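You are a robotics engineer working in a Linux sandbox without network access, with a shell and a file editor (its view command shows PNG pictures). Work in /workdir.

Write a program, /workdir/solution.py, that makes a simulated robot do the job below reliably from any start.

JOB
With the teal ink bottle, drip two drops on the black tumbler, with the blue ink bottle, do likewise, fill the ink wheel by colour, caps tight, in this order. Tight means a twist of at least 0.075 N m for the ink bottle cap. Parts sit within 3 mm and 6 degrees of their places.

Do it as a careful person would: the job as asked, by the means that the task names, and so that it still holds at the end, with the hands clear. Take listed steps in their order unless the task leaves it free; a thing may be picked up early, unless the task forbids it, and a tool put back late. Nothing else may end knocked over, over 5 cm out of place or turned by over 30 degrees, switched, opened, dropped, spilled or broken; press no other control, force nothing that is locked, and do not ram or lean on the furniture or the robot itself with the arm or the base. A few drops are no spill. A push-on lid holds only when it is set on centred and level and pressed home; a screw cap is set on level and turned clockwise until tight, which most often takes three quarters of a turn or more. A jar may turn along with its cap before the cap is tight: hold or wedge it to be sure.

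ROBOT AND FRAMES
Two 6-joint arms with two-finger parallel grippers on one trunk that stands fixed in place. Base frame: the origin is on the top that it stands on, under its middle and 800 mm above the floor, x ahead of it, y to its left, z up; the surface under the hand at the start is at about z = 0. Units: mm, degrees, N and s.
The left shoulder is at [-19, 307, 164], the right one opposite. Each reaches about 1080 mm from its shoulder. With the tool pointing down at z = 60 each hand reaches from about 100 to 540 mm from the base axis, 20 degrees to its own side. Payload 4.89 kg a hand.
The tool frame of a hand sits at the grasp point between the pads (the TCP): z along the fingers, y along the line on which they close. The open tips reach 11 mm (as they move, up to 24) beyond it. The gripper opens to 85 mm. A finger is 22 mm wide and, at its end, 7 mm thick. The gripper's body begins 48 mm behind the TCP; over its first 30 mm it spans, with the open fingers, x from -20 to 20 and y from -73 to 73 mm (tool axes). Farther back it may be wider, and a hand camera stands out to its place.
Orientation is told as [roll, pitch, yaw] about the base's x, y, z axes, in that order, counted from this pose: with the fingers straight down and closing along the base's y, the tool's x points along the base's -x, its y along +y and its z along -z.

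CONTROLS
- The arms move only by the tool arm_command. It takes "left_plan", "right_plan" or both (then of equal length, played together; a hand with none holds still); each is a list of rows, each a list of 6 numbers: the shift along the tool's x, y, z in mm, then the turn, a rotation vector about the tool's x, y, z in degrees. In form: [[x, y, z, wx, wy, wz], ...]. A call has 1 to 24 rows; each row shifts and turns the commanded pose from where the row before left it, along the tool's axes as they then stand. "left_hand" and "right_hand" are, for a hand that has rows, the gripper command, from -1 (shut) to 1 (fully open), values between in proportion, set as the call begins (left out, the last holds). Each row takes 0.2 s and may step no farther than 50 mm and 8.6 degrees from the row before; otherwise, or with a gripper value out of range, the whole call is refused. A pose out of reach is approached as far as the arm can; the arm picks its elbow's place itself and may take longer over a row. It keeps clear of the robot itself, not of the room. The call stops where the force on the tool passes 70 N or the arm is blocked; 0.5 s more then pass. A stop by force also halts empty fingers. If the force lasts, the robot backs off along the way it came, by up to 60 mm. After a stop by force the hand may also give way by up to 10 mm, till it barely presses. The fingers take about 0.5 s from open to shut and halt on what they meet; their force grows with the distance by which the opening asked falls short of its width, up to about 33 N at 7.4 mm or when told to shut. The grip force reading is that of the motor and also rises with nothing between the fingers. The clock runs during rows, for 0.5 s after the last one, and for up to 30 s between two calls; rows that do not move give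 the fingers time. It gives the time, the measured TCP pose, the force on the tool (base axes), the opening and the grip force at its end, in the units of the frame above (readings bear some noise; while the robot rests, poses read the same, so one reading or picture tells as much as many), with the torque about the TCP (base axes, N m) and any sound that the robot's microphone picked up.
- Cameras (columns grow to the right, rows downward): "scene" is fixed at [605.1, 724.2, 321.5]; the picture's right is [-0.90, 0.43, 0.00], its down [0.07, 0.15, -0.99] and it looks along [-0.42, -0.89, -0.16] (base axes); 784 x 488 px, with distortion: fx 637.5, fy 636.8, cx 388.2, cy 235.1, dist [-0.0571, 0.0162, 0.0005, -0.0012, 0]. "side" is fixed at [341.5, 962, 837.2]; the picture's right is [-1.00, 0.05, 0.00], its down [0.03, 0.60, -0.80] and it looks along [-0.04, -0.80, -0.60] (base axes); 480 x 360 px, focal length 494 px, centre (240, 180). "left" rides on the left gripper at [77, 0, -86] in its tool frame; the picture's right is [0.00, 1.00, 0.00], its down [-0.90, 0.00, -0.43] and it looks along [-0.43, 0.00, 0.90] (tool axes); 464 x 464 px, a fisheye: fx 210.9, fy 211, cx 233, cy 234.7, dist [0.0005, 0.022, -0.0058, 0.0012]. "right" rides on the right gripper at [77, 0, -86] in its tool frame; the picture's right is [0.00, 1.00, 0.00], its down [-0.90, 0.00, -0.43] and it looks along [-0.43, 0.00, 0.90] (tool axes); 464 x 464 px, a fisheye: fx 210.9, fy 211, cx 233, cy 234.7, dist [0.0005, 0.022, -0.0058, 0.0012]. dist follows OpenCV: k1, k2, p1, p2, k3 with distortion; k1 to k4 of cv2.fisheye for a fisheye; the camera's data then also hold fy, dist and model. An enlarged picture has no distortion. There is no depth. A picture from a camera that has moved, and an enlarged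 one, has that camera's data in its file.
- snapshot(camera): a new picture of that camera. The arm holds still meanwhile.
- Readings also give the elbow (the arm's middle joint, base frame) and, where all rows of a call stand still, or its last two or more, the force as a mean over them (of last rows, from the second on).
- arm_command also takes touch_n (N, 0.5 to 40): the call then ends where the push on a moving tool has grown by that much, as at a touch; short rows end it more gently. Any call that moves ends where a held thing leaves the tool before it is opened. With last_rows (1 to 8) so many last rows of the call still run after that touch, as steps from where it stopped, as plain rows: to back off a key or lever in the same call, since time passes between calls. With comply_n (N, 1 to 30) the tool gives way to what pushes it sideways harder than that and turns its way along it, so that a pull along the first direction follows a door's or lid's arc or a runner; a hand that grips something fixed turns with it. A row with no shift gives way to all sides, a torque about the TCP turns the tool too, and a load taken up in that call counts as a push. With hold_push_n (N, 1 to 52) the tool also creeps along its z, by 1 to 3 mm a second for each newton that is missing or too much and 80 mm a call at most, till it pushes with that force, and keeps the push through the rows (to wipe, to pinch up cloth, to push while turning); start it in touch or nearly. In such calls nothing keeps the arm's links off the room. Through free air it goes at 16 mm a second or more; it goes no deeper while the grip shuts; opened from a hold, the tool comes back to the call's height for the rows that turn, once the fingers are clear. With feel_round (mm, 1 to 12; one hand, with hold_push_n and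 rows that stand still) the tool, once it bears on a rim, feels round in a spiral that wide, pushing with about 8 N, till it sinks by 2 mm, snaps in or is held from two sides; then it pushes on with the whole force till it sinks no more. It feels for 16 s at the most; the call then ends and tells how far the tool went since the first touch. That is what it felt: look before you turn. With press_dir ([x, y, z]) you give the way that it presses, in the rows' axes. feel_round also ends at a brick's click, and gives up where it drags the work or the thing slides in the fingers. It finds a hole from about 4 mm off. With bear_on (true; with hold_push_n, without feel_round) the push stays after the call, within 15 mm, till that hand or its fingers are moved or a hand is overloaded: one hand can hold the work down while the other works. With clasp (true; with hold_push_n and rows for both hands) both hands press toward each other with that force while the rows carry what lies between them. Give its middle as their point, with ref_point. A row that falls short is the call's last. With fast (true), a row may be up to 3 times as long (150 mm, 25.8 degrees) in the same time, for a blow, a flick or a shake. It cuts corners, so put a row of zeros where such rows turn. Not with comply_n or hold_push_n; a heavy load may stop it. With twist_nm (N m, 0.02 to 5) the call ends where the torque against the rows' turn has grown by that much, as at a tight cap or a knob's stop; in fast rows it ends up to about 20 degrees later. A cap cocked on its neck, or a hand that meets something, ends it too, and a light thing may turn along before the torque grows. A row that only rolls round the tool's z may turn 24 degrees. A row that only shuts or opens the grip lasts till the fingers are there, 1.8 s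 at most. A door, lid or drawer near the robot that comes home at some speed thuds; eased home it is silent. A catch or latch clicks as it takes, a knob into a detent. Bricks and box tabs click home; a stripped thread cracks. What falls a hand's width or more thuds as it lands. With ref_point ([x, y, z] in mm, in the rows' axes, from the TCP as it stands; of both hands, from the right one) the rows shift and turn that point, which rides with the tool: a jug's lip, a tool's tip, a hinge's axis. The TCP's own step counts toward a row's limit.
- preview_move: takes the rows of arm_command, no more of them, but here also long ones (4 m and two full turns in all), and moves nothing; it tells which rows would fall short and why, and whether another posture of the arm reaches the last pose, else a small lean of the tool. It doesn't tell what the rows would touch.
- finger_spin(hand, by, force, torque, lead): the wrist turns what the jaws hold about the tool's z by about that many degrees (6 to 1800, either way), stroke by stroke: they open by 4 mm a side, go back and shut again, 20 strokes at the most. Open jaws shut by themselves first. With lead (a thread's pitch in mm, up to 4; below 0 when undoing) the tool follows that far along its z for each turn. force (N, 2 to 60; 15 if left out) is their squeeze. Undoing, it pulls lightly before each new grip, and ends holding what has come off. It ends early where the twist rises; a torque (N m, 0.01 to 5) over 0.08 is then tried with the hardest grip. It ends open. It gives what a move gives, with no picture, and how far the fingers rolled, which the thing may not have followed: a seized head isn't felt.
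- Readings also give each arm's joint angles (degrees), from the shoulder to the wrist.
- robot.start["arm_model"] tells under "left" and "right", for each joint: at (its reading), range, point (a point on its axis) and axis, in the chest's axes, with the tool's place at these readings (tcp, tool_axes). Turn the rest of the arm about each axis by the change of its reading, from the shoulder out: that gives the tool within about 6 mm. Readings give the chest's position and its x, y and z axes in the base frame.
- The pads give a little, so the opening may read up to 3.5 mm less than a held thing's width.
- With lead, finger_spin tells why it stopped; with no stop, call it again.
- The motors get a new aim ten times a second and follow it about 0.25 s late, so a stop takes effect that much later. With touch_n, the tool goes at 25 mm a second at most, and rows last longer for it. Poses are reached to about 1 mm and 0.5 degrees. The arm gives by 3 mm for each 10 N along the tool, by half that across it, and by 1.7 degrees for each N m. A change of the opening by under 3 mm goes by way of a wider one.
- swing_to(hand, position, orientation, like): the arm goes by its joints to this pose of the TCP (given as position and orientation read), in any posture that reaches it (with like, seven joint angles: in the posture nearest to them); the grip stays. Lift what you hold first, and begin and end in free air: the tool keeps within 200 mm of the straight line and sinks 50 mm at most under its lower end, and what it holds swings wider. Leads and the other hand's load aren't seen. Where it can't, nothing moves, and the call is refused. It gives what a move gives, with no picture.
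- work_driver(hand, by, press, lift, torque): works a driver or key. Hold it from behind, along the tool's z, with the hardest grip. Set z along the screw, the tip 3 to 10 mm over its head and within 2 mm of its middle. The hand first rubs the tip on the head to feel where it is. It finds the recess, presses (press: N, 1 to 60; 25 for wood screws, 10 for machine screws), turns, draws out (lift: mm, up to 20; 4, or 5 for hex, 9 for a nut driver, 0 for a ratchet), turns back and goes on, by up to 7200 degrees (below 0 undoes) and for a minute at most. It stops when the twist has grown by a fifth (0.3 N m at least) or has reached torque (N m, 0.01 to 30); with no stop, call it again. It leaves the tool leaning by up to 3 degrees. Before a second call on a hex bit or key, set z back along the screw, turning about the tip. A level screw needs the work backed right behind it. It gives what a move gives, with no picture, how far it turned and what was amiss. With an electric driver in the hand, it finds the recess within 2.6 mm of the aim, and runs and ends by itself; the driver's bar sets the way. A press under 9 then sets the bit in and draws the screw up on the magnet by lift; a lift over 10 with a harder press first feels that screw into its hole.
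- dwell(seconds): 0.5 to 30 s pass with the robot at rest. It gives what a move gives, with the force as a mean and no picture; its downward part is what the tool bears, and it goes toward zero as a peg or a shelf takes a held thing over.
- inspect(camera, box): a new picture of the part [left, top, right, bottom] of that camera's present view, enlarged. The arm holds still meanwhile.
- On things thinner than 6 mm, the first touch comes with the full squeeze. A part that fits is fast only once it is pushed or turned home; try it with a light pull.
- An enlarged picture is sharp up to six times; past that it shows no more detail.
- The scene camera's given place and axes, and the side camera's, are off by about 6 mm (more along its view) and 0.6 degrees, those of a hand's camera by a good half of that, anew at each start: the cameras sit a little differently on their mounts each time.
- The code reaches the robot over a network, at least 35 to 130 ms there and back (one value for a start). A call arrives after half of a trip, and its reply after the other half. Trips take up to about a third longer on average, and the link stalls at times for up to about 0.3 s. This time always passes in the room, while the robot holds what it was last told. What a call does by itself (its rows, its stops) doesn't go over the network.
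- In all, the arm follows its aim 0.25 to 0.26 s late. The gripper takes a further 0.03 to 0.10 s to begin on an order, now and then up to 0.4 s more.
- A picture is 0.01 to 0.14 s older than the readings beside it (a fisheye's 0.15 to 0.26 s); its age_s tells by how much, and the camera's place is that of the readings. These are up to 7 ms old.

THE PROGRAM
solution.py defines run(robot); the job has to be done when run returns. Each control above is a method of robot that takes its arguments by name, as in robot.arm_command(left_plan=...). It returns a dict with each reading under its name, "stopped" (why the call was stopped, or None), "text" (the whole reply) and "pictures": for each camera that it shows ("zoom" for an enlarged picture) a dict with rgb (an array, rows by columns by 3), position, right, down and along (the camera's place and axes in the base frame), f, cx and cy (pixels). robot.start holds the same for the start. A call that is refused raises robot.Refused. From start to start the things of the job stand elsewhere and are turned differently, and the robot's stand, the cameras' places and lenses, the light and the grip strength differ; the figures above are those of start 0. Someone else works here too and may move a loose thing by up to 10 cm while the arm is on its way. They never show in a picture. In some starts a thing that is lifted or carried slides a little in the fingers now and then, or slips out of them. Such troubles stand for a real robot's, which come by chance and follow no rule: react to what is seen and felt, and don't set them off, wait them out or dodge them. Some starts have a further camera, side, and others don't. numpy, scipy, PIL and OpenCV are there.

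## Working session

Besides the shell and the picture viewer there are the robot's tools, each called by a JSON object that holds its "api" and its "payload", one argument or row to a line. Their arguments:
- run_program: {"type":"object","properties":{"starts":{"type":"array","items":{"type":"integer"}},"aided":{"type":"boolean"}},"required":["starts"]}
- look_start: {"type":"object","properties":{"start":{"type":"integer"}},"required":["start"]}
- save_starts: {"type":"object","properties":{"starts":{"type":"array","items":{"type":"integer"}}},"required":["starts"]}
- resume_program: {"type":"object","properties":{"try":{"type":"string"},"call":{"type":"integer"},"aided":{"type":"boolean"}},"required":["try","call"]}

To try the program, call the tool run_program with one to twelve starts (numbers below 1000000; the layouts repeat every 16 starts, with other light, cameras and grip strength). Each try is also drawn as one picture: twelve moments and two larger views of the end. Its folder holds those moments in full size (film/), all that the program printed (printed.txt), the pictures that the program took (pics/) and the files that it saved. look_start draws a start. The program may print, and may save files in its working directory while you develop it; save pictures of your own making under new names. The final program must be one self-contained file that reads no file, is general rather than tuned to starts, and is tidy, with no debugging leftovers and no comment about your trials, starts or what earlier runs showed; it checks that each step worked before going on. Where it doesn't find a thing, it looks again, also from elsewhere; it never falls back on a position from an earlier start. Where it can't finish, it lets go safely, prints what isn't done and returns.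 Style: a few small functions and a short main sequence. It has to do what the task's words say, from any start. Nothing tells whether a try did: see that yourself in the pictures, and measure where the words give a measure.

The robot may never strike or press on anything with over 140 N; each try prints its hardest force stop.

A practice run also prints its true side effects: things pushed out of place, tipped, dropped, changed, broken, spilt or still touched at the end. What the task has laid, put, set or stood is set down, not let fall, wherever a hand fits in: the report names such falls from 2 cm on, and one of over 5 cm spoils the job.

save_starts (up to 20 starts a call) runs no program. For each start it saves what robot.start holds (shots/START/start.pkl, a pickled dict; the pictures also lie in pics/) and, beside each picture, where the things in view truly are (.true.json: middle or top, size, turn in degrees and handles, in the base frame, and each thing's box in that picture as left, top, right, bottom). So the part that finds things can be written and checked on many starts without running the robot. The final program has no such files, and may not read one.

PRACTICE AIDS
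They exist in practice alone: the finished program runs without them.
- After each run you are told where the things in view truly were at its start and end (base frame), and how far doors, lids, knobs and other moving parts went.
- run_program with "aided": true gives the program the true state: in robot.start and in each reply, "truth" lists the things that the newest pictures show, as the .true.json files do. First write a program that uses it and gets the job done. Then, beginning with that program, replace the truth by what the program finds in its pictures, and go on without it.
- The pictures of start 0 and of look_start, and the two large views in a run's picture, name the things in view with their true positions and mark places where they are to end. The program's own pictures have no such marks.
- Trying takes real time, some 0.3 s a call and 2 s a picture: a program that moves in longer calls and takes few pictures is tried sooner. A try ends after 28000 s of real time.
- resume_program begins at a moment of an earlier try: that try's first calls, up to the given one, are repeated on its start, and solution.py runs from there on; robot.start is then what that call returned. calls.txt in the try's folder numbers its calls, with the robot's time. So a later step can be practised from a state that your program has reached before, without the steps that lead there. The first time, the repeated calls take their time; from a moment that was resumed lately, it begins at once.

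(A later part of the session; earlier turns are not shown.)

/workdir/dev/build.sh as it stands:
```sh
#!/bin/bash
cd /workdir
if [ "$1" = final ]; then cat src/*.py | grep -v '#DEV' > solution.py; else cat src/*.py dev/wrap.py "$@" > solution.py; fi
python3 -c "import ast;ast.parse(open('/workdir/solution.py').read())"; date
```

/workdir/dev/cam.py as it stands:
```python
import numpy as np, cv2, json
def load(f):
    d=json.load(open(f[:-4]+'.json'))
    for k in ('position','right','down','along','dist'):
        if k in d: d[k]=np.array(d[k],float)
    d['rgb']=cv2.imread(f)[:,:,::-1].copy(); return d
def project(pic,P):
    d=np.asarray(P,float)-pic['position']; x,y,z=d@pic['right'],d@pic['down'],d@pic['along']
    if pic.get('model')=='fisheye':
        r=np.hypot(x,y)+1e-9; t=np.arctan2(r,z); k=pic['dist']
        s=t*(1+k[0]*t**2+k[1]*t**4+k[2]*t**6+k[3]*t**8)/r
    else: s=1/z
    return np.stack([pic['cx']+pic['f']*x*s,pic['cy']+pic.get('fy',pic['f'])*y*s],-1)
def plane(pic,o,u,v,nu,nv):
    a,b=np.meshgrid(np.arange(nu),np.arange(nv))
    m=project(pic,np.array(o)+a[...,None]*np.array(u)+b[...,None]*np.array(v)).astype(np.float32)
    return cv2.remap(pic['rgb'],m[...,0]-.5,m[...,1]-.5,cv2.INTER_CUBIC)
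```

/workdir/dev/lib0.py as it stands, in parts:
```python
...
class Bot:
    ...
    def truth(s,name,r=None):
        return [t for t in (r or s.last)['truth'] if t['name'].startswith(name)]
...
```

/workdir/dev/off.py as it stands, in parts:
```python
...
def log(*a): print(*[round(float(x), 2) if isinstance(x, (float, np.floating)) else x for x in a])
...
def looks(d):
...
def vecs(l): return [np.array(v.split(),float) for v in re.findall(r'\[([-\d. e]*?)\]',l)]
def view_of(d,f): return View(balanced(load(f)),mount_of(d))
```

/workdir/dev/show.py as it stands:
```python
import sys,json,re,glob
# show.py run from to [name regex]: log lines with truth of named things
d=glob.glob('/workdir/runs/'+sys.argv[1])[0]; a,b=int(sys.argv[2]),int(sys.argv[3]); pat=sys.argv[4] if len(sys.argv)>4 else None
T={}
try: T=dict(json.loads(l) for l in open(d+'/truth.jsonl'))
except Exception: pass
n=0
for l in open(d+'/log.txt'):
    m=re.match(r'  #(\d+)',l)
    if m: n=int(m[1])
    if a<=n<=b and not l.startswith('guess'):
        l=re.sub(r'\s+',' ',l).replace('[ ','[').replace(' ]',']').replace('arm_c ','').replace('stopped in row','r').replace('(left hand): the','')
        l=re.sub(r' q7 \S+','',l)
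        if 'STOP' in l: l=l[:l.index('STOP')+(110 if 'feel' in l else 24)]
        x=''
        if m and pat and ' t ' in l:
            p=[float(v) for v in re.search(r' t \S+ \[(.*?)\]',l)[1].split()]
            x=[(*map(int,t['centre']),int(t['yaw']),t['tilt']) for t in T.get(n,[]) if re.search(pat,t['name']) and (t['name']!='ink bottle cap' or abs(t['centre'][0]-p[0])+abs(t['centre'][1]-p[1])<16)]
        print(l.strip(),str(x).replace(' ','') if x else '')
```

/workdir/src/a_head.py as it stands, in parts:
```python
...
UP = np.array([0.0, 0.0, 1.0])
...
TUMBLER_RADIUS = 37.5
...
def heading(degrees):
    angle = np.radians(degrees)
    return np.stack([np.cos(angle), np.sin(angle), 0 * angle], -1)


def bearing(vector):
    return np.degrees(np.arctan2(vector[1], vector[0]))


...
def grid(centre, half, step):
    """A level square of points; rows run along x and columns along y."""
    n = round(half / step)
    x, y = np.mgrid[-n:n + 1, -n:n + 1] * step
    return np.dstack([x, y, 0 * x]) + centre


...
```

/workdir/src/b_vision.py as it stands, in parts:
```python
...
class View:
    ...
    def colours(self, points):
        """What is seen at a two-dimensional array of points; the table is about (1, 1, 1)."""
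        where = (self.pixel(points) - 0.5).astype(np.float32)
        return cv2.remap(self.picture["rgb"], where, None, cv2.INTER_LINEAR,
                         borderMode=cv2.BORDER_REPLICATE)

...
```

View /workdir/view/a.png

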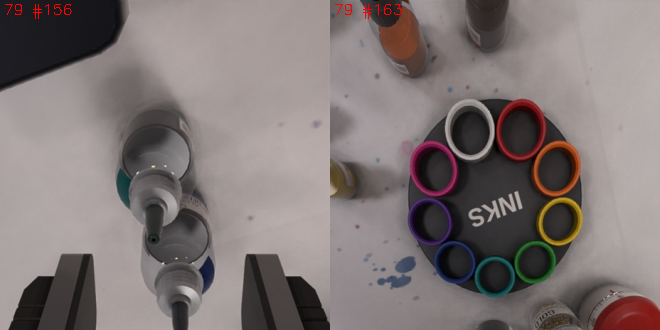

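```bash
cd /workdir && cat dev/off.py; cat > dev/t40.py <<'E'
import json,re,glob,numpy as np,sys
rows=[]
for d in sorted(glob.glob('runs/03[3-9]_*')+glob.glob('runs/04[1-9]_*')):
    try: T=dict(json.loads(l) for l in open(d+'/truth.jsonl')); L=open(d+'/log.txt').readlines()
    except Exception: continue
    n=0
    for l in L:
        m=re.match(r'  #(\d+)',l)
        if m: n=int(m[1])
        m=re.match(r'locate (\w+) (\w+) (\S+) \[(.*?)\] \[(.*?)\] \[(.*?)\]',l)
        if m:
            seen=np.array(m[5].split(),float); ax=np.array(m[6].split(),float)
            if ax[2]<0.5: continue
            c=[t for t in T.get(n,[]) if t['name']==(m[2]+' ink bottle' if m[1]!='cap' else 'ink bottle cap')]
            if not c: continue
            e=min((seen[:2]-np.array(t['centre'][:2]) for t in c),key=np.linalg.norm)
            rows.append((np.linalg.norm(e),d,n,m[1],m[2],m[3],e.round(1),seen[:2].round()))
rows.sort(key=lambda r:-r[0])
print(len(rows),np.percentile([r[0] for r in rows],[50,90,95,99]))
for r in rows[:25]: print(round(r[0],1),*r[1:])
E
python3 dev/t40.py
```

```text
import sys,glob,re,json,time
sys.path.insert(0,'/workdir/dev')
from cam import load
exec(''.join(open(f).read() for f in sorted(glob.glob('/workdir/src/*.py'))))
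np.set_printoptions(suppress=True,linewidth=200,precision=2)
def log(*a): print(*[round(float(x), 2) if isinstance(x, (float, np.floating)) else x for x in a])
def mount_of(d):
    try: return np.load(d+'/mount.npy')[:6]
    except Exception: return np.array(re.findall(r'mount \[(.*?)\]',open(d+'/log.txt').read())[-1].split(),float)[:6]
def views_of(d,kind): return [View(dict(balanced(load(f)),name=f),mount_of(d)) for f in sorted(glob.glob(d+'/pics/*%s.png'%kind)) if '/000_' not in f]
def looks(d):
    "for each inspect call: (call, file, following log line, truth, last pose line)"
    files=sorted(glob.glob(d+'/pics/*zoom.png'),key=lambda f:int(f.split('/')[-1].split('_')[0]))
    L=open(d+'/log.txt').read().split('\n')
    try: T=dict(json.loads(l) for l in open(d+'/truth.jsonl'))
    except Exception: T={}
    out=[];pose=''
    for i,l in enumerate(L):
        m=re.match(r'  #(\d+) inspect',l)
        if m: out.append((int(m[1]),files[len(out)] if len(out)<len(files) else None,L[i+1],T.get(int(m[1]),[]),pose))
        elif ' t ' in l and l.startswith('  #'): pose=l
    return out
def vecs(l): return [np.array(v.split(),float) for v in re.findall(r'\[([-\d. e]*?)\]',l)]
def view_of(d,f): return View(balanced(load(f)),mount_of(d))
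368 [0.92709207 1.63397228 1.90181999 2.46278504]
6.0 runs/041_start79 156 open teal 0.37 [ 5.2 -3. ] [135.   6.]
2.8 runs/039_start76 159 open teal 0.51 [-2.8  0.1] [126.  14.]
2.7 runs/041_start71 143 open teal 0.46 [-2.   1.9] [127.  17.]
2.5 runs/039_start67 241 open teal 0.41 [-2.3  0.9] [126.  17.]
2.5 runs/035_start50 167 open teal 0.53 [-2.2  1.1] [136.  16.]
2.4 runs/035_start67 130 open blue 0.45 [-2.1  1.2] [175.   6.]
2.4 runs/039_start62 238 capped pink 0.54 [ 2.  -1.3] [ 223. -405.]
2.3 runs/039_start50 62 open teal 0.53 [-2.1  1. ] [178.  -1.]
2.1 runs/041_start65 51 open teal 0.59 [ 0.2 -2.1] [ 226. -186.]
2.1 runs/039_start67 63 open teal 0.55 [-1.2  1.7] [180.   2.]
2.1 runs/035_start67 170 open teal 0.51 [-1.4  1.6] [135.   8.]
2.1 runs/039_start76 79 open teal 0.56 [-1.7  1.1] [181.  -2.]
2.0 runs/039_start67 255 open blue 0.48 [-1.4  1.4] [168.   6.]
2.0 runs/039_start61 159 open teal 0.43 [-1.9  0.6] [126.  15.]
1.9 runs/039_start67 200 open blue 0.48 [-1.7  0.9] [179.   3.]
1.9 runs/039_start50 149 open teal 0.49 [-1.9  0.6] [125.  15.]
1.9 runs/039_start50 162 open blue 0.55 [-1.8  0.6] [164.   6.]
1.9 runs/035_start50 130 open blue 0.51 [-1.9  0.1] [174.   5.]
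1.9 runs/039_start63 64 open teal 0.48 [-1.8 -0.5] [178.  -2.]
1.9 runs/035_start50 181 open blue 0.53 [-1.5  1.2] [174.   4.]
1.9 runs/035_start50 118 open blue 0.52 [-1.8  0.4] [ 209. -258.]
1.9 runs/039_start62 179 capped red 0.5 [ 1.8 -0.4] [ 292. -178.]
1.9 runs/035_start50 82 open teal 0.52 [-1.5  1.1] [144.  14.]
1.9 runs/039_start50 111 open blue 0.54 [-1.8 -0.1] [179.   2.]
1.8 runs/039_start45 184 open teal 0.45 [-1.5  1. ] [126.  13.]
```

```bash
cd /workdir && cp -r src src_041 && dev/build.sh final && wc -l solution.py && awk 'length>100{print FILENAME": "FNR": "length}' solution.py; grep -n 'log(\|DEV\|open(\|pickle\|truth' solution.py; cat > dev/unused.py <<'E'
import ast,collections,re
s=open('/workdir/solution.py').read(); t=ast.parse(s)
loads=collections.Counter(); 
for n in ast.walk(t):
    if isinstance(n,ast.Name) and isinstance(n.ctx,ast.Load): loads[n.id]+=1
    if isinstance(n,ast.Attribute) and isinstance(n.ctx,ast.Load): loads[n.attr]+=1
for n in ast.walk(t):
    if isinstance(n,(ast.FunctionDef,ast.ClassDef)) and not loads[n.name]: print('unused def',n.name)
    if isinstance(n,(ast.Import,ast.ImportFrom)):
        for a in n.names:
            if not loads[a.asname or a.name]: print('unused import',a.name)
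    if isinstance(n,ast.Attribute) and isinstance(n.ctx,ast.Store) and not loads[n.attr]: print('unused attr',n.attr)
for n in t.body:
    if isinstance(n,ast.Assign):
        for m in ast.walk(n):
            if isinstance(m,ast.Name) and isinstance(m.ctx,ast.Store) and not loads[m.id]: print('unused const',m.id)
import builtins
top={m.id for n in t.body if isinstance(n,ast.Assign) for m in ast.walk(n) if isinstance(m,ast.Name)}|{n.name for n in t.body if hasattr(n,'name')}|{a.asname or a.name for n in t.body if hasattr(n,'names') for a in n.names}|set(dir(builtins))
fs=[f for n in t.body for f in ([n] if isinstance(n,ast.FunctionDef) else n.body if isinstance(n,ast.ClassDef) else []) if isinstance(f,ast.FunctionDef)]
for f in fs:
    st={m.id for m in ast.walk(f) if isinstance(m,ast.Name) and isinstance(m.ctx,ast.Store)}|{m.arg for m in ast.walk(f) if isinstance(m,ast.arg)}|{m.name for m in ast.walk(f) if isinstance(m,ast.FunctionDef) and m is not f}|{m.name for m in ast.walk(f) if isinstance(m,ast.ExceptHandler) and m.name}
    ld={m.id for m in ast.walk(f) if isinstance(m,ast.Name) and isinstance(m.ctx,ast.Load)}
    if st-ld-{'_','self'}: print(f.name,'unused locals',st-ld-{'_','self'})
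    if ld-st-top: print(f.name,'undefined',ld-st-top)
print(len(fs),'functions; longest',sorted(((f.end_lineno-f.lineno+1,f.name) for f in fs))[-5:])
E
python3 dev/unused.py; cat dev/t20.py; ls runs/041_start79; head -30 runs/041_start79/calls.txt | cut -c1-200; ls runs/041_start79/pics | head -20; ls runs/041_start79/film
```

```text
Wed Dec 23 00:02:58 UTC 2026
1040 solution.py
solution.py: 271: 102
solution.py: 437: 101
solution.py: 512: 107
solution.py: 556: 103
solution.py: 634: 101
solution.py: 795: 103
271:    return agreement(edges(seen, 0.055 if step < 1 else 0.03), edges(np.log(np.float32(sketch)), 0.8))
361:    return edges(np.log(chroma + 0.17), 0.05 + 0.05 * step, 1.2)
unused def run
unused def __init__
unused def __init__
unused def __init__
109 functions; longest [(18, 'identify'), (18, 'tighten'), (19, 'fit_mount'), (19, 'set_cap'), (22, 'survey')]
exec(open('/workdir/dev/off.py').read())
rows=[]
for r in sys.argv[1:]:
  for d in sorted(glob.glob('/workdir/runs/'+r)):
    try: near,far=vecs([l for l in open(d+'/log.txt') if l.startswith('tumbler')][0])
    except IndexError: continue
    yaw=bearing(far-near)-90; n=0; ims=[]; L=looks(d); txt=[]
    for i,(c,f,nxt,T,pose) in enumerate(L):
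        if not nxt.startswith('blot'): base=f; g0=float(re.search(r' g (\S+)',pose)[1]); continue
        if float(nxt.split()[1])>0.15:
            top=near+(45+38*n)*heading(yaw+90)+TUMBLER_RADIUS*UP; n+=1
            v=view_of(d,f); diff=(blueness(v,top)-blueness(view_of(d,base),top))[...,0]
            P=grid(0,24,0.3); P[...,2]=np.sqrt(TUMBLER_RADIUS**2-P[...,0]**2)-TUMBLER_RADIUS
            im=np.uint8(np.clip(v.colours(top+P)**0.6*255,0,255))[:,:,::-1].copy()
            area=(diff>diff.max()/2).sum()/4
            cv2.putText(im,'%s %.1f>%s'%(d.split('start')[1],g0,nxt.split()[2]),(2,12),0,0.45,(0,255,255)); cv2.putText(im,'%.0f'%area,(2,28),0,0.45,(0,255,255)); ims.append(im); txt.append('%.1f>%s a%.0f'%(g0,nxt.split()[2],area))
    print(d.split('/')[-1],txt)
    if ims: rows.append(np.hstack((ims+[ims[0]*0]*4)[:4]))
while len(rows)%2: rows.append(rows[0]*0)
cv2.imwrite('view/a.png',np.vstack([np.hstack(rows[i:i+2]) for i in range(0,len(rows),2)]))
calls.txt
film
film.png
log.txt
pics
printed.txt
solution.py
truth.jsonl
1 1.6 s arm_command
2 2.7 s dwell
3 8.1 s arm_command
4 11.9 s arm_command
5 13.7 s arm_command
6 14.1 s snapshot
7 16.3 s arm_command
8 16.7 s snapshot
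9 18.7 s arm_command
10 19.1 s snapshot
11 24.5 s arm_command
12 26.5 s arm_command
13 26.9 s snapshot
14 28.9 s arm_command
15 29.3 s snapshot
16 31.3 s arm_command
17 31.7 s snapshot
18 36.4 s arm_command
19 36.8 s inspect
20 40.4 s arm_command
21 40.8 s inspect
22 44.4 s arm_command
23 44.8 s inspect
24 48.4 s arm_command
25 48.8 s inspect
26 66.8 s arm_command
27 67.2 s inspect
28 69.0 s arm_command
29 69.4 s inspect
30 71.5 s arm_command
000_left.json
000_left.png
000_right.json
000_right.png
000_scene.json
000_scene.png
000_side.json
000_side.png
008_left.json
008_left.png
010_left.json
010_left.png
013_left.json
013_left.png
017_left.json
017_left.png
019_left.json
019_left.png
022_left.json
022_left.png
00_0s.png
01_24s.png
02_78s.png
03_101s.png
04_132s.png
05_183s.png
06_232s.png
07_336s.png
08_419s.png
09_515s.png
10_715s.png
11_764s.png
```

```bash
cd /workdir && python3 dev/t20.py '041_*'
```

```text
041_start65 ['3.3>11.1 a73', '11.7>15.8 a67', '5.5>7.8 a78', '8.3>16.7 a46']
041_start68 ['3.4>5.6 a84', '5.5>12.5 a43', '4.8>9.6 a71', '9.0>15.7 a60']
041_start71 ['4.9>10.1 a45', '10.8>14.8 a40', '4.2>10.5 a46', '10.6>15.2 a41']
041_start74 ['4.4>8.4 a29', '8.2>16.4 a76', '3.7>8.2 a36', '8.7>15.4 a40']
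041_start77 ['4.2>9.8 a60', '9.9>14.2 a43', '4.1>7.4 a83', '7.2>13.8 a60']
041_start79 ['4.1>10.9 a71', '11.5>14.0 a73', '3.2>10.6 a66', '11.1>14.0 a54']
041_start83 ['5.3>9.3 a96', '8.4>17.3 a94', '4.8>12.2 a48', '12.4>16.9 a40']
041_start92 ['3.6>9.7 a58', '9.5>15.3 a93', '2.8>9.7 a48', '9.3>16.0 a53']
```

View /workdir/view/a.png

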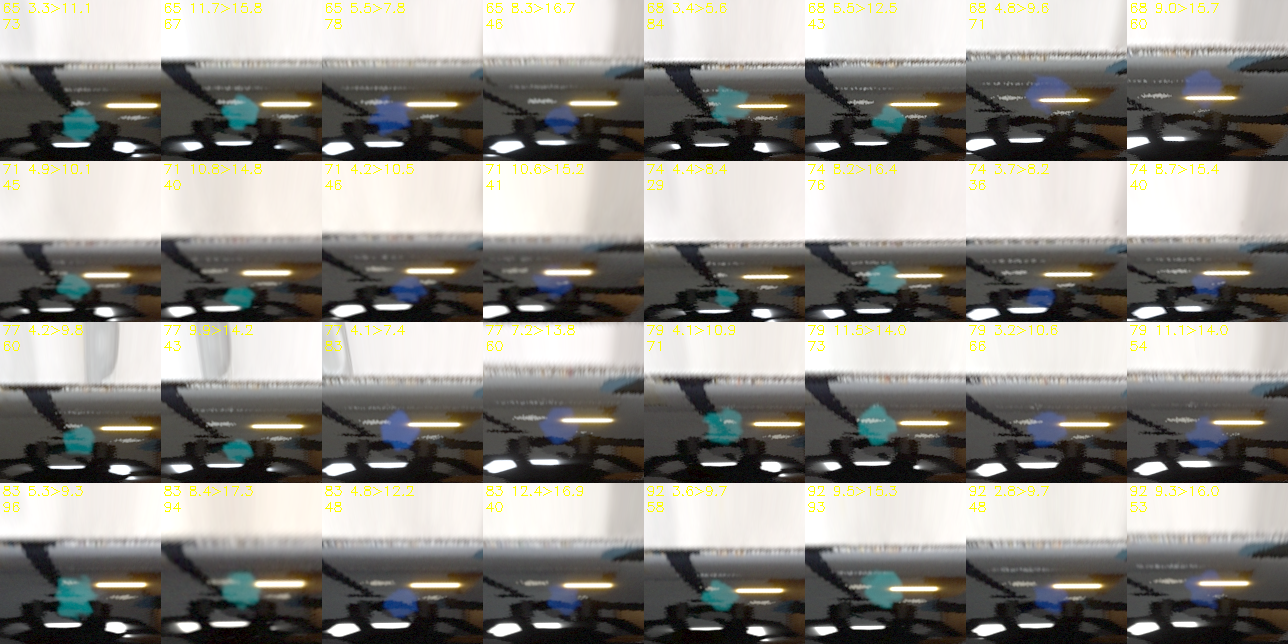

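View /workdir/runs/041_start79/film.png

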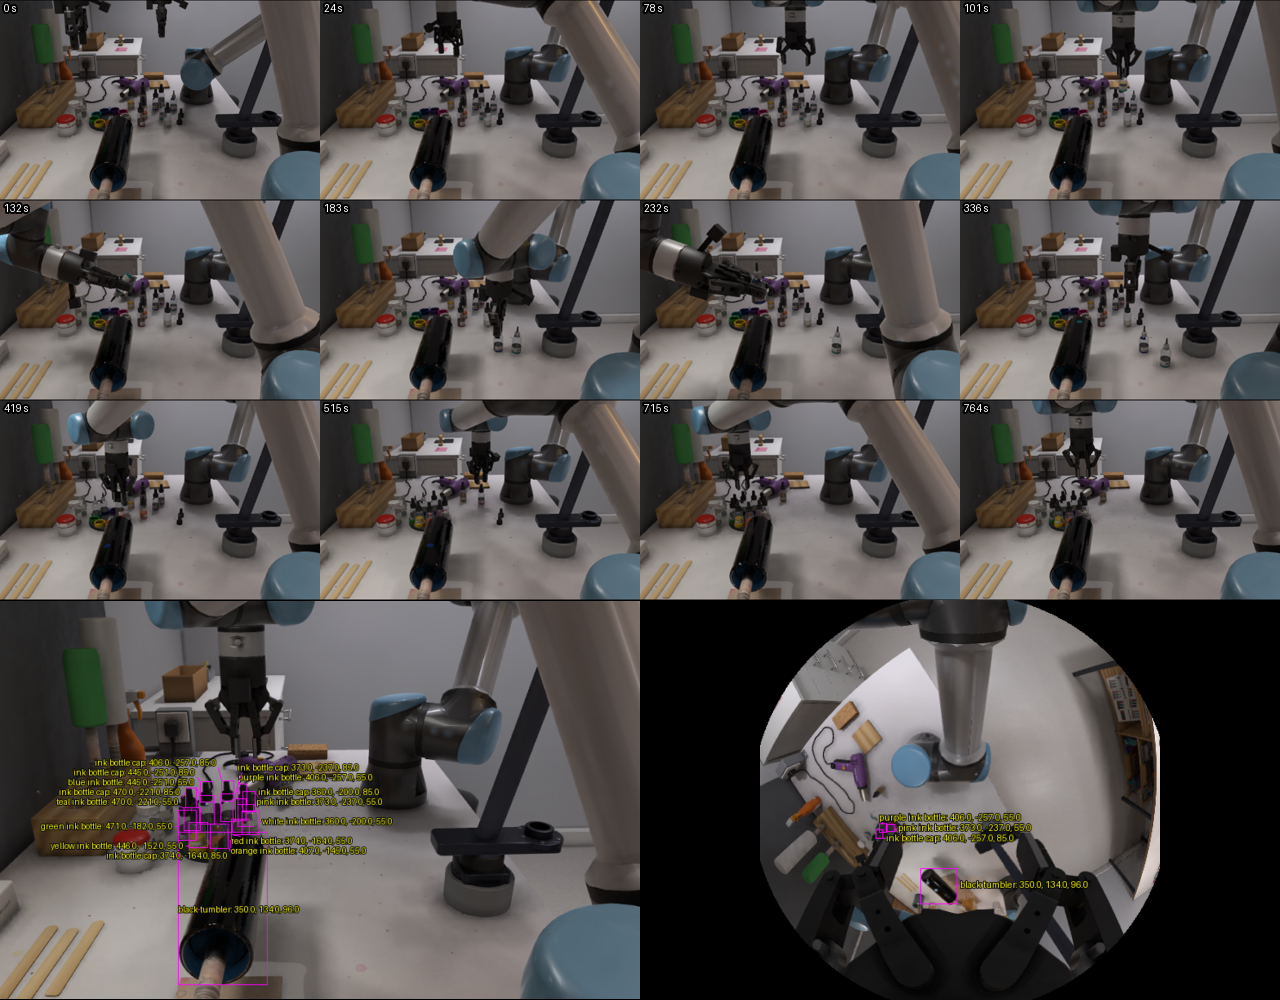

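```bash
cd /workdir && grep -B1 '^blot 0.[2-9]' runs/041_start83/log.txt | grep '#' ; python3 - <<'E'
exec(open('/workdir/dev/off.py').read())
d='runs/041_start83'
L=[l for l in looks(d) if l[2].startswith('blot') and float(l[2].split()[1])>0.15]
ims=[cv2.resize(cv2.imread(l[1]),(600,600),interpolation=cv2.INTER_CUBIC) for l in L[:2]]
cv2.imwrite('view/a.png',np.uint8((np.hstack(ims)/255)**0.7*255))
E
```

```text
  #113 inspect
  #124 inspect
  #163 inspect
  #168 inspect
```

View /workdir/view/a.png

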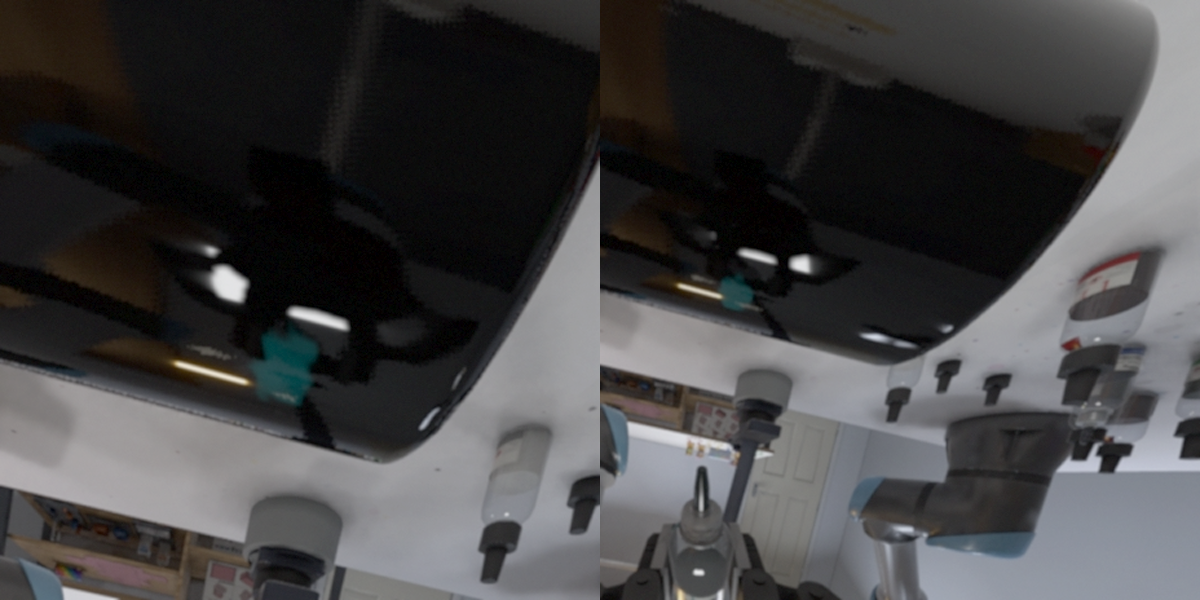

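```bash
cd /workdir && python3 dev/show.py 041_start83 56 126 teal | cut -c1-170 | grep -v snapshot; python3 - <<'E'
exec(open('/workdir/dev/off.py').read())
d='runs/041_start83'
L=[l for l in looks(d) if l[2].startswith('blot') and float(l[2].split()[1])>0.15]
im=cv2.imread(L[0][1]); print(im.shape); s=im.shape[0]/600
c=im[int(300*s):int(430*s),int(220*s):int(350*s)]
cv2.imwrite('view/a.png',np.uint8((cv2.resize(c,(700,700),interpolation=cv2.INTER_CUBIC)/255)**0.6*255))
E
```

```text
#56 plan=18 t 107.2 [178.1 0.9 102.5] [0.1 0.1 -19.7] F [0. -0.2 -0.9] M 0.01 w 14.8 g 43.8 [(180,0,66,-158,0)]
#57 plan=2 t 108.2 [182.1 -0.6 100.7] [0.1 0.1 -19.7] F [-1.3 0.3 -0.7] M -0.01 w 14.8 g 43.9 [(184,-1,64,-158,0)]
#58 plan=2 t 109.2 [182. -0.7 101.8] [0.1 0.1 -19.7] F [0.3 -1. 0.5] M -0.02 w 14.8 g 43.8 [(184,-1,65,-158,0)]
#59 plan=7 touch_n=3 t 111.1 [182. -1.6 79.6] [0. 0.1 -19.7] F [-0.1 0.7 1.3] M -0.04 w 14.8 g 44.0 STOP r 7  force on the t [(184,-2,43,-158,0)]
#60 plan=1 hand=30.8 t 112.1 [182. -1.6 79.5] [0. 0.1 -19.7] F [-0.3 0.3 -0.1] M -0.01 w 31.2 g 0.1 [(184,-2,43,-158,0)]
#61 plan=4 t 113.5 [182.8 -2. 134.1] [0. 0.1 -19.7] F [-0.1 0.4 -0.1] M -0.02 w 31.2 g 0.1 [(184,-2,43,-158,0)]
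#62 plan=3 hand=46.0 t 114.8 [181.5 -0.8 135.2] [0. 0.1 -19.7] F [0.4 -0.2 -1.] M -0.01 w 46.5 g 0.0 [(184,-2,43,-158,0)]
#63 inspect 
locate open teal 0.55 [182.31 -0.67 0.] [182.74 -1.56 0.] [0. 0. 1.] 
#64 plan=12 t 118.2 [188.4 -3. 126.1] [0.5 69.9 -19.7] F [-0.8 -0.3 -0.5] M 0.03 w 46.5 g 0.0 [(184,-2,43,-158,0)]
#65 plan=2 t 119.2 [186.6 -2.8 113.7] [0.5 69.9 -19.7] F [-0.9 0.7 0.5] M 0.02 w 46.5 g 0.0 [(184,-2,43,-158,0)]
#66 plan=2 t 120.2 [187.2 -3.2 114.2] [0.5 69.9 -19.7] F [-0.1 0.1 0.5] M -0.01 w 46.5 g 0.1 [(184,-2,43,-158,0)]
#67 plan=18 touch_n=5 t 124.4 [187.2 -3.1 32.5] [0.5 69.9 -19.7] F [0. -0.3 0.5] M 0.04 w 46.5 g 0.0 [(184,-2,43,-158,0)]
#68 plan=1 hand=26.0 t 126.3 [187.4 -3.2 32.6] [0.5 69.9 -19.7] F [0.5 -0.4 0.4] M -0.02 w 27.5 g 3.7 STOP r 1  held thing lef [(184,-2,43,-158,0)]
TROUBLE r 1  held thing left the tool; the commanded pose is now the measured one 
#69 plan=1 hand=34.5 t 127.3 [187.4 -3.2 32.6] [0.5 69.9 -19.7] F [-0.1 -0.3 0.3] M -0.02 w 35.1 g 0.1 [(184,-2,43,-158,0)]
#70 plan=9 t 129.7 [186.6 -3.9 223.4] [0.5 69.9 -19.7] F [0.2 -0.1 0.3] M 0.03 w 35.1 g 0.0 [(184,-2,43,-158,0)]
#71 plan=15 hand=85.0 t 133.3 [291.8 127.9 256.7] [-0.1 0.1 0.] F [-0.4 -0.1 -0.4] M -0.01 w 85.1 g 0.1 [(184,-2,43,-158,0)]
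#73 plan=8 hand=85.0 t 135.9 [252.6 -103.9 229.1] [0. 0.1 0.] F [1.2 -0.7 -0.2] M 0.03 w 85.1 g 0.0 [(184,-2,43,-158,0)]
#75 plan=7 hand=85.0 t 138.4 [254.4 -322. 229.1] [0.1 0. 30.4] F [-0.2 0.1 -0.3] M -0.01 w 85.1 g 0.2 [(184,-2,43,-158,0)]
#77 plan=24 hand=85.0 t 144.2 [341.5 -316.3 231.2] [0.1 0.1 -136.9] F [0.2 0.2 -0.3] M 0.01 w 85.1 g 0.1 [(184,-2,43,-158,0)]
#78 plan=7 hand=85.0 t 146.2 [362.7 -313.8 230.5] [0. 0.1 179.7] F [-0.6 -0.2 0.4] M 0.02 w 85.1 g 0.0 [(184,-2,43,-158,0)]
#80 plan=7 hand=85.0 t 148.7 [359.1 -91.5 231.7] [0.2 0.1 179.8] F [0.8 -0.2 0.8] M 0.02 w 85.1 g 0.1 [(184,-2,43,-158,0)]
#82 plan=7 hand=85.0 t 151.1 [364.5 124.1 256.3] [-0.1 -0.2 -179.7] F [-0.4 -0.4 0.2] M 0.0 w 85.1 g 0.0 [(184,-2,43,-158,0)]
survey wheel 0.51 [416.48 -201.33 20.] 
#84 plan=10 t 155.9 [340. -199.9 202.5] [-0.1 0. 179.8] F [-0.8 -0.5 0.3] M 0.0 w 85.1 g 0.1 [(184,-2,43,-158,0)]
#85 inspect 
wheel 0.67 [416.13 -200.59 19.97] [0.96 1.09 1.08 1.02 0. 1.07 0.95 0.97 0.98] 
#86 plan=11 hand=35.0 t 171.9 [183.2 -4. 134.3] [-0.1 0. -179.9] F [-1.3 -0.3 -0.5] M -0.01 w 35.7 g 0.0 [(184,-2,43,-158,0)]
#87 inspect 
locate open teal 0.66 [182.74 -1.56 0.] [184.19 -2.49 0.] [0. 0. 1.] 
#88 plan=2 t 173.3 [183.4 -1.3 115.7] [0. 0. -179.9] F [0.7 0. 0.] M -0.01 w 35.7 g 0.0 [(184,-2,43,-158,0)]
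#89 plan=2 t 174.3 [184.7 -2.8 113.5] [0. 0.1 -179.9] F [0. 0.3 0.7] M 0.0 w 35.7 g 0.1 [(184,-2,43,-158,0)]
#90 plan=8 touch_n=5 t 176.5 [184.3 -2.7 78.7] [0. 0.1 -179.9] F [0.5 0.3 0.2] M 0.01 w 35.0 g 0.0 [(184,-2,43,-158,0)]
#91 plan=1 hand=0.0 t 177.7 [184.3 -2.7 78.8] [0. 0.1 -179.9] F [0.4 -0.4 1.2] M 0.0 w 14.5 g 44.0 [(184,-3,43,-159,1)]
#92 plan=6 t 179.6 [184. -3.4 189.4] [-0.1 0. -179.9] F [-0.3 -0.3 -0.4] M 0.0 w 14.5 g 43.7 [(184,-3,154,-159,1)]
#93 plan=24 t 184.9 [182.6 0.2 190.] [-0.2 0. -20.2] F [-0.6 -0.3 -0.6] M 0.04 w 14.5 g 43.9 [(183,0,154,1,1)]
#94 plan=3 t 186.2 [181.7 0.3 99.8] [-0.2 0. -20.2] F [0.3 -0.8 0.2] M 0.01 w 14.5 g 44.0 [(182,0,64,1,1)]
#95 plan=2 t 187.2 [182.2 -1. 101.1] [-0.2 0. -20.2] F [0.7 0.8 0.] M 0.06 w 14.5 g 43.6 [(183,-1,65,1,1)]
#96 plan=7 touch_n=3 t 189.1 [183.6 -1.3 78.9] [-0.2 0. -20.2] F [0.2 0.4 0.8] M -0.03 w 14.5 g 44.0 STOP r 6  force on the t [(184,-2,43,1,1)]
#97 plan=1 hand=30.5 t 190.1 [183.6 -1.3 78.8] [-0.1 0. -20.2] F [-0.4 -0.4 0.3] M 0.05 w 29.8 g 0.0 [(183,-2,43,1,0)]
#98 plan=4 t 191.5 [182.9 -1.2 135.6] [-0.2 0. -20.2] F [0. -0.1 0.4] M 0.01 w 29.8 g 0.1 [(183,-2,43,1,0)]
#99 plan=3 hand=46.0 t 192.7 [183.1 0.2 134.4] [-0.2 0. -19.7] F [-0.3 0. 0.] M 0.01 w 46.0 g 0.1 [(183,-2,43,1,0)]
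#100 inspect 
locate open teal 0.51 [182.31 -0.67 0.] [182.4 -1.56 0.] [0. 0. 1.] 
#101 plan=12 t 196.1 [185.9 -4.3 125.4] [0.8 70. -19.3] F [0.7 -0.1 0.] M -0.02 w 46.0 g 0.1 [(183,-2,43,1,0)]
#102 plan=2 t 197.2 [188.3 -2. 113.3] [0.8 70. -19.2] F [0. 0.2 0.3] M 0.01 w 46.0 g 0.0 [(183,-2,43,1,0)]
#103 plan=2 t 198.2 [186.5 -3.9 114.4] [0.8 70. -19.2] F [0.3 -0.3 -0.1] M -0.02 w 46.0 g 0.1 [(183,-2,43,1,0)]
#104 plan=18 touch_n=5 t 202.4 [186.1 -3.6 30.6] [0.8 70. -19.2] F [-0.6 0. 0.7] M 0.01 w 46.0 g 0.1 [(183,-2,43,1,0)]
#105 plan=1 hand=26.0 t 203.4 [186.1 -3.6 30.5] [0.8 70. -19.2] F [0.1 0.4 -0.2] M 0.03 w 27.8 g 4.4 [(183,-2,43,1,0)]
#106 plan=8 t 205.6 [186.5 -3. 189.3] [0.8 69.9 -19.2] F [0.1 0.2 0.3] M -0.02 w 27.8 g 4.7 [(183,-2,202,1,0)]
#107 plan=6 t 207.4 [327.9 53. 261.9] [-0.7 69.8 -0.9] F [-0.3 0. 0.2] M 0.02 w 27.8 g 4.9 [(325,53,275,21,1)]
#108 plan=24 t 212.8 [333. 53. 234.4] [-30.4 -66.7 -148.] F [-1. 1.2 0.2] M 0.01 w 27.8 g 4.9 [(338,55,223,-30,138)]
#109 plan=3 t 214.0 [333. 53. 234.4] [-30.4 -66.8 -148.] F [-0.5 -1.1 -0.5] M -0.02 w 27.8 g 5.3 [(338,55,223,-30,138)]
#110 inspect 
#111 plan=1 hand=25.7 t 215.2 [333. 53. 234.4] [-30.4 -66.8 -148.] F [-1.4 -0.4 -0.3] M 0.0 w 27.8 g 4.1 [(338,55,223,-30,139)]
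#112 plan=1 hand=25.5 t 216.7 [333. 53. 234.2] [-30.4 -66.8 -148.] F [0.3 -0.1 -0.1] M 0.02 w 27.8 g 9.3 [(338,55,223,-30,138)]
#113 inspect 
blot 0.63 9.3 
#114 plan=6 t 219.0 [331.2 92.1 233.5] [-30.4 -66.8 -148.] F [-0.8 0.1 -1.1] M 0.0 w 27.8 g 8.4 [(336,95,222,-30,138)]
#115 inspect 
#116 plan=1 hand=25.2 t 220.2 [331.2 92. 233.5] [-30.4 -66.8 -148.] F [-0.1 -0.7 -0.2] M -0.01 w 27.8 g 8.9 [(336,95,222,-30,139)]
#117 plan=1 hand=25.0 t 221.0 [331.2 92. 233.5] [-30.4 -66.8 -148.] F [-0.4 -0.5 -0.5] M -0.01 w 27.8 g 8.3 [(336,95,222,-30,139)]
#118 plan=1 hand=24.8 t 221.8 [331.2 92. 233.5] [-30.4 -66.8 -148.] F [-0.5 -0.2 0.9] M 0.01 w 27.8 g 9.1 [(336,95,222,-30,139)]
#119 plan=1 hand=24.5 t 222.6 [331.2 92. 233.4] [-30.4 -66.8 -148.] F [-0.5 -0.2 0.3] M 0.02 w 27.8 g 12.6 [(336,95,222,-30,139)]
#120 inspect 
blot 0.03 12.6 
#121 plan=1 hand=24.2 t 223.8 [331.2 92. 233.4] [-30.4 -66.8 -148.] F [0.4 0.8 0.1] M 0.02 w 27.8 g 12.6 [(336,95,222,-30,139)]
#122 inspect 
blot 0.04 12.6 
#123 plan=1 hand=24.0 t 225.6 [331.2 92. 233.4] [-30.4 -66.8 -148.] F [0.4 -0.6 0.1] M 0.06 w 27.8 g 17.3 [(336,95,222,-30,139)]
#124 inspect 
blot 0.43 17.3 
#125 plan=24 t 231.5 [329.7 92.4 262.6] [-0.5 70. -0.7] F [0. -0.3 -1.] M 0.02 w 27.8 g 17.1 [(326,92,275,21,1)]
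#126 plan=1 t 232.3 [329.6 92.4 262.5] [-0.8 70. -1.] F [0.1 0. 1.1] M 0.02 w 27.8 g 16.8 [(326,92,275,21,1)]
(464, 464, 3)
```

View /workdir/view/a.png

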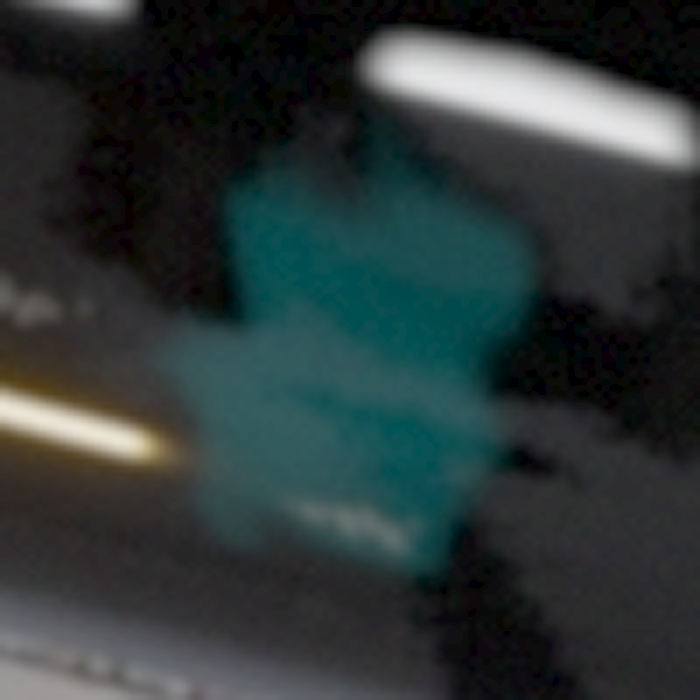

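```bash
cd /workdir && cat > dev/t41.py <<'E'
exec(open('/workdir/dev/off.py').read())
# unrolled strips of all drip pictures of a run
def strips(d,maxn=8):
    near,far=vecs([l for l in open(d+'/log.txt') if l.startswith('tumbler')][0])
    yaw=bearing(far-near)-90; n=0; ims=[]; L=looks(d)
    for i,(c,f,nxt,T,pose) in enumerate(L):
        if not (nxt.startswith('blot') or (i+1<len(L) and L[i+1][2].startswith('blot'))): continue
        top=near+(45+38*n)*heading(yaw+90)+TUMBLER_RADIUS*UP
        P=grid(0,20,0.1)[:, 80:-80]; a=(P[...,0]+8)/TUMBLER_RADIUS; P[...,0]=TUMBLER_RADIUS*np.sin(a); P[...,2]=TUMBLER_RADIUS*(np.cos(a)-1)
        v=view_of(d,f)
        im=np.uint8(np.clip(v.colours(top+P)**0.6*255,0,255))[:,:,::-1].copy()
        cv2.putText(im,'%s #%d t%s g%s'%(d.split('start')[1],c,re.search(r' t (\S+)',pose)[1],re.search(r' g (\S+)',pose)[1]),(2,12),0,0.45,(0,0,255)); ims.append(im)
        if nxt.startswith('blot') and float(nxt.split()[1])>0.15: n+=1
    return np.hstack((ims+[ims[0]*0]*maxn)[:maxn])
cv2.imwrite('view/a.png',np.vstack([strips('runs/'+r,6) for r in sys.argv[1:]]))
E
python3 dev/t41.py 041_start83 041_start68
```

```text
(no output)
```

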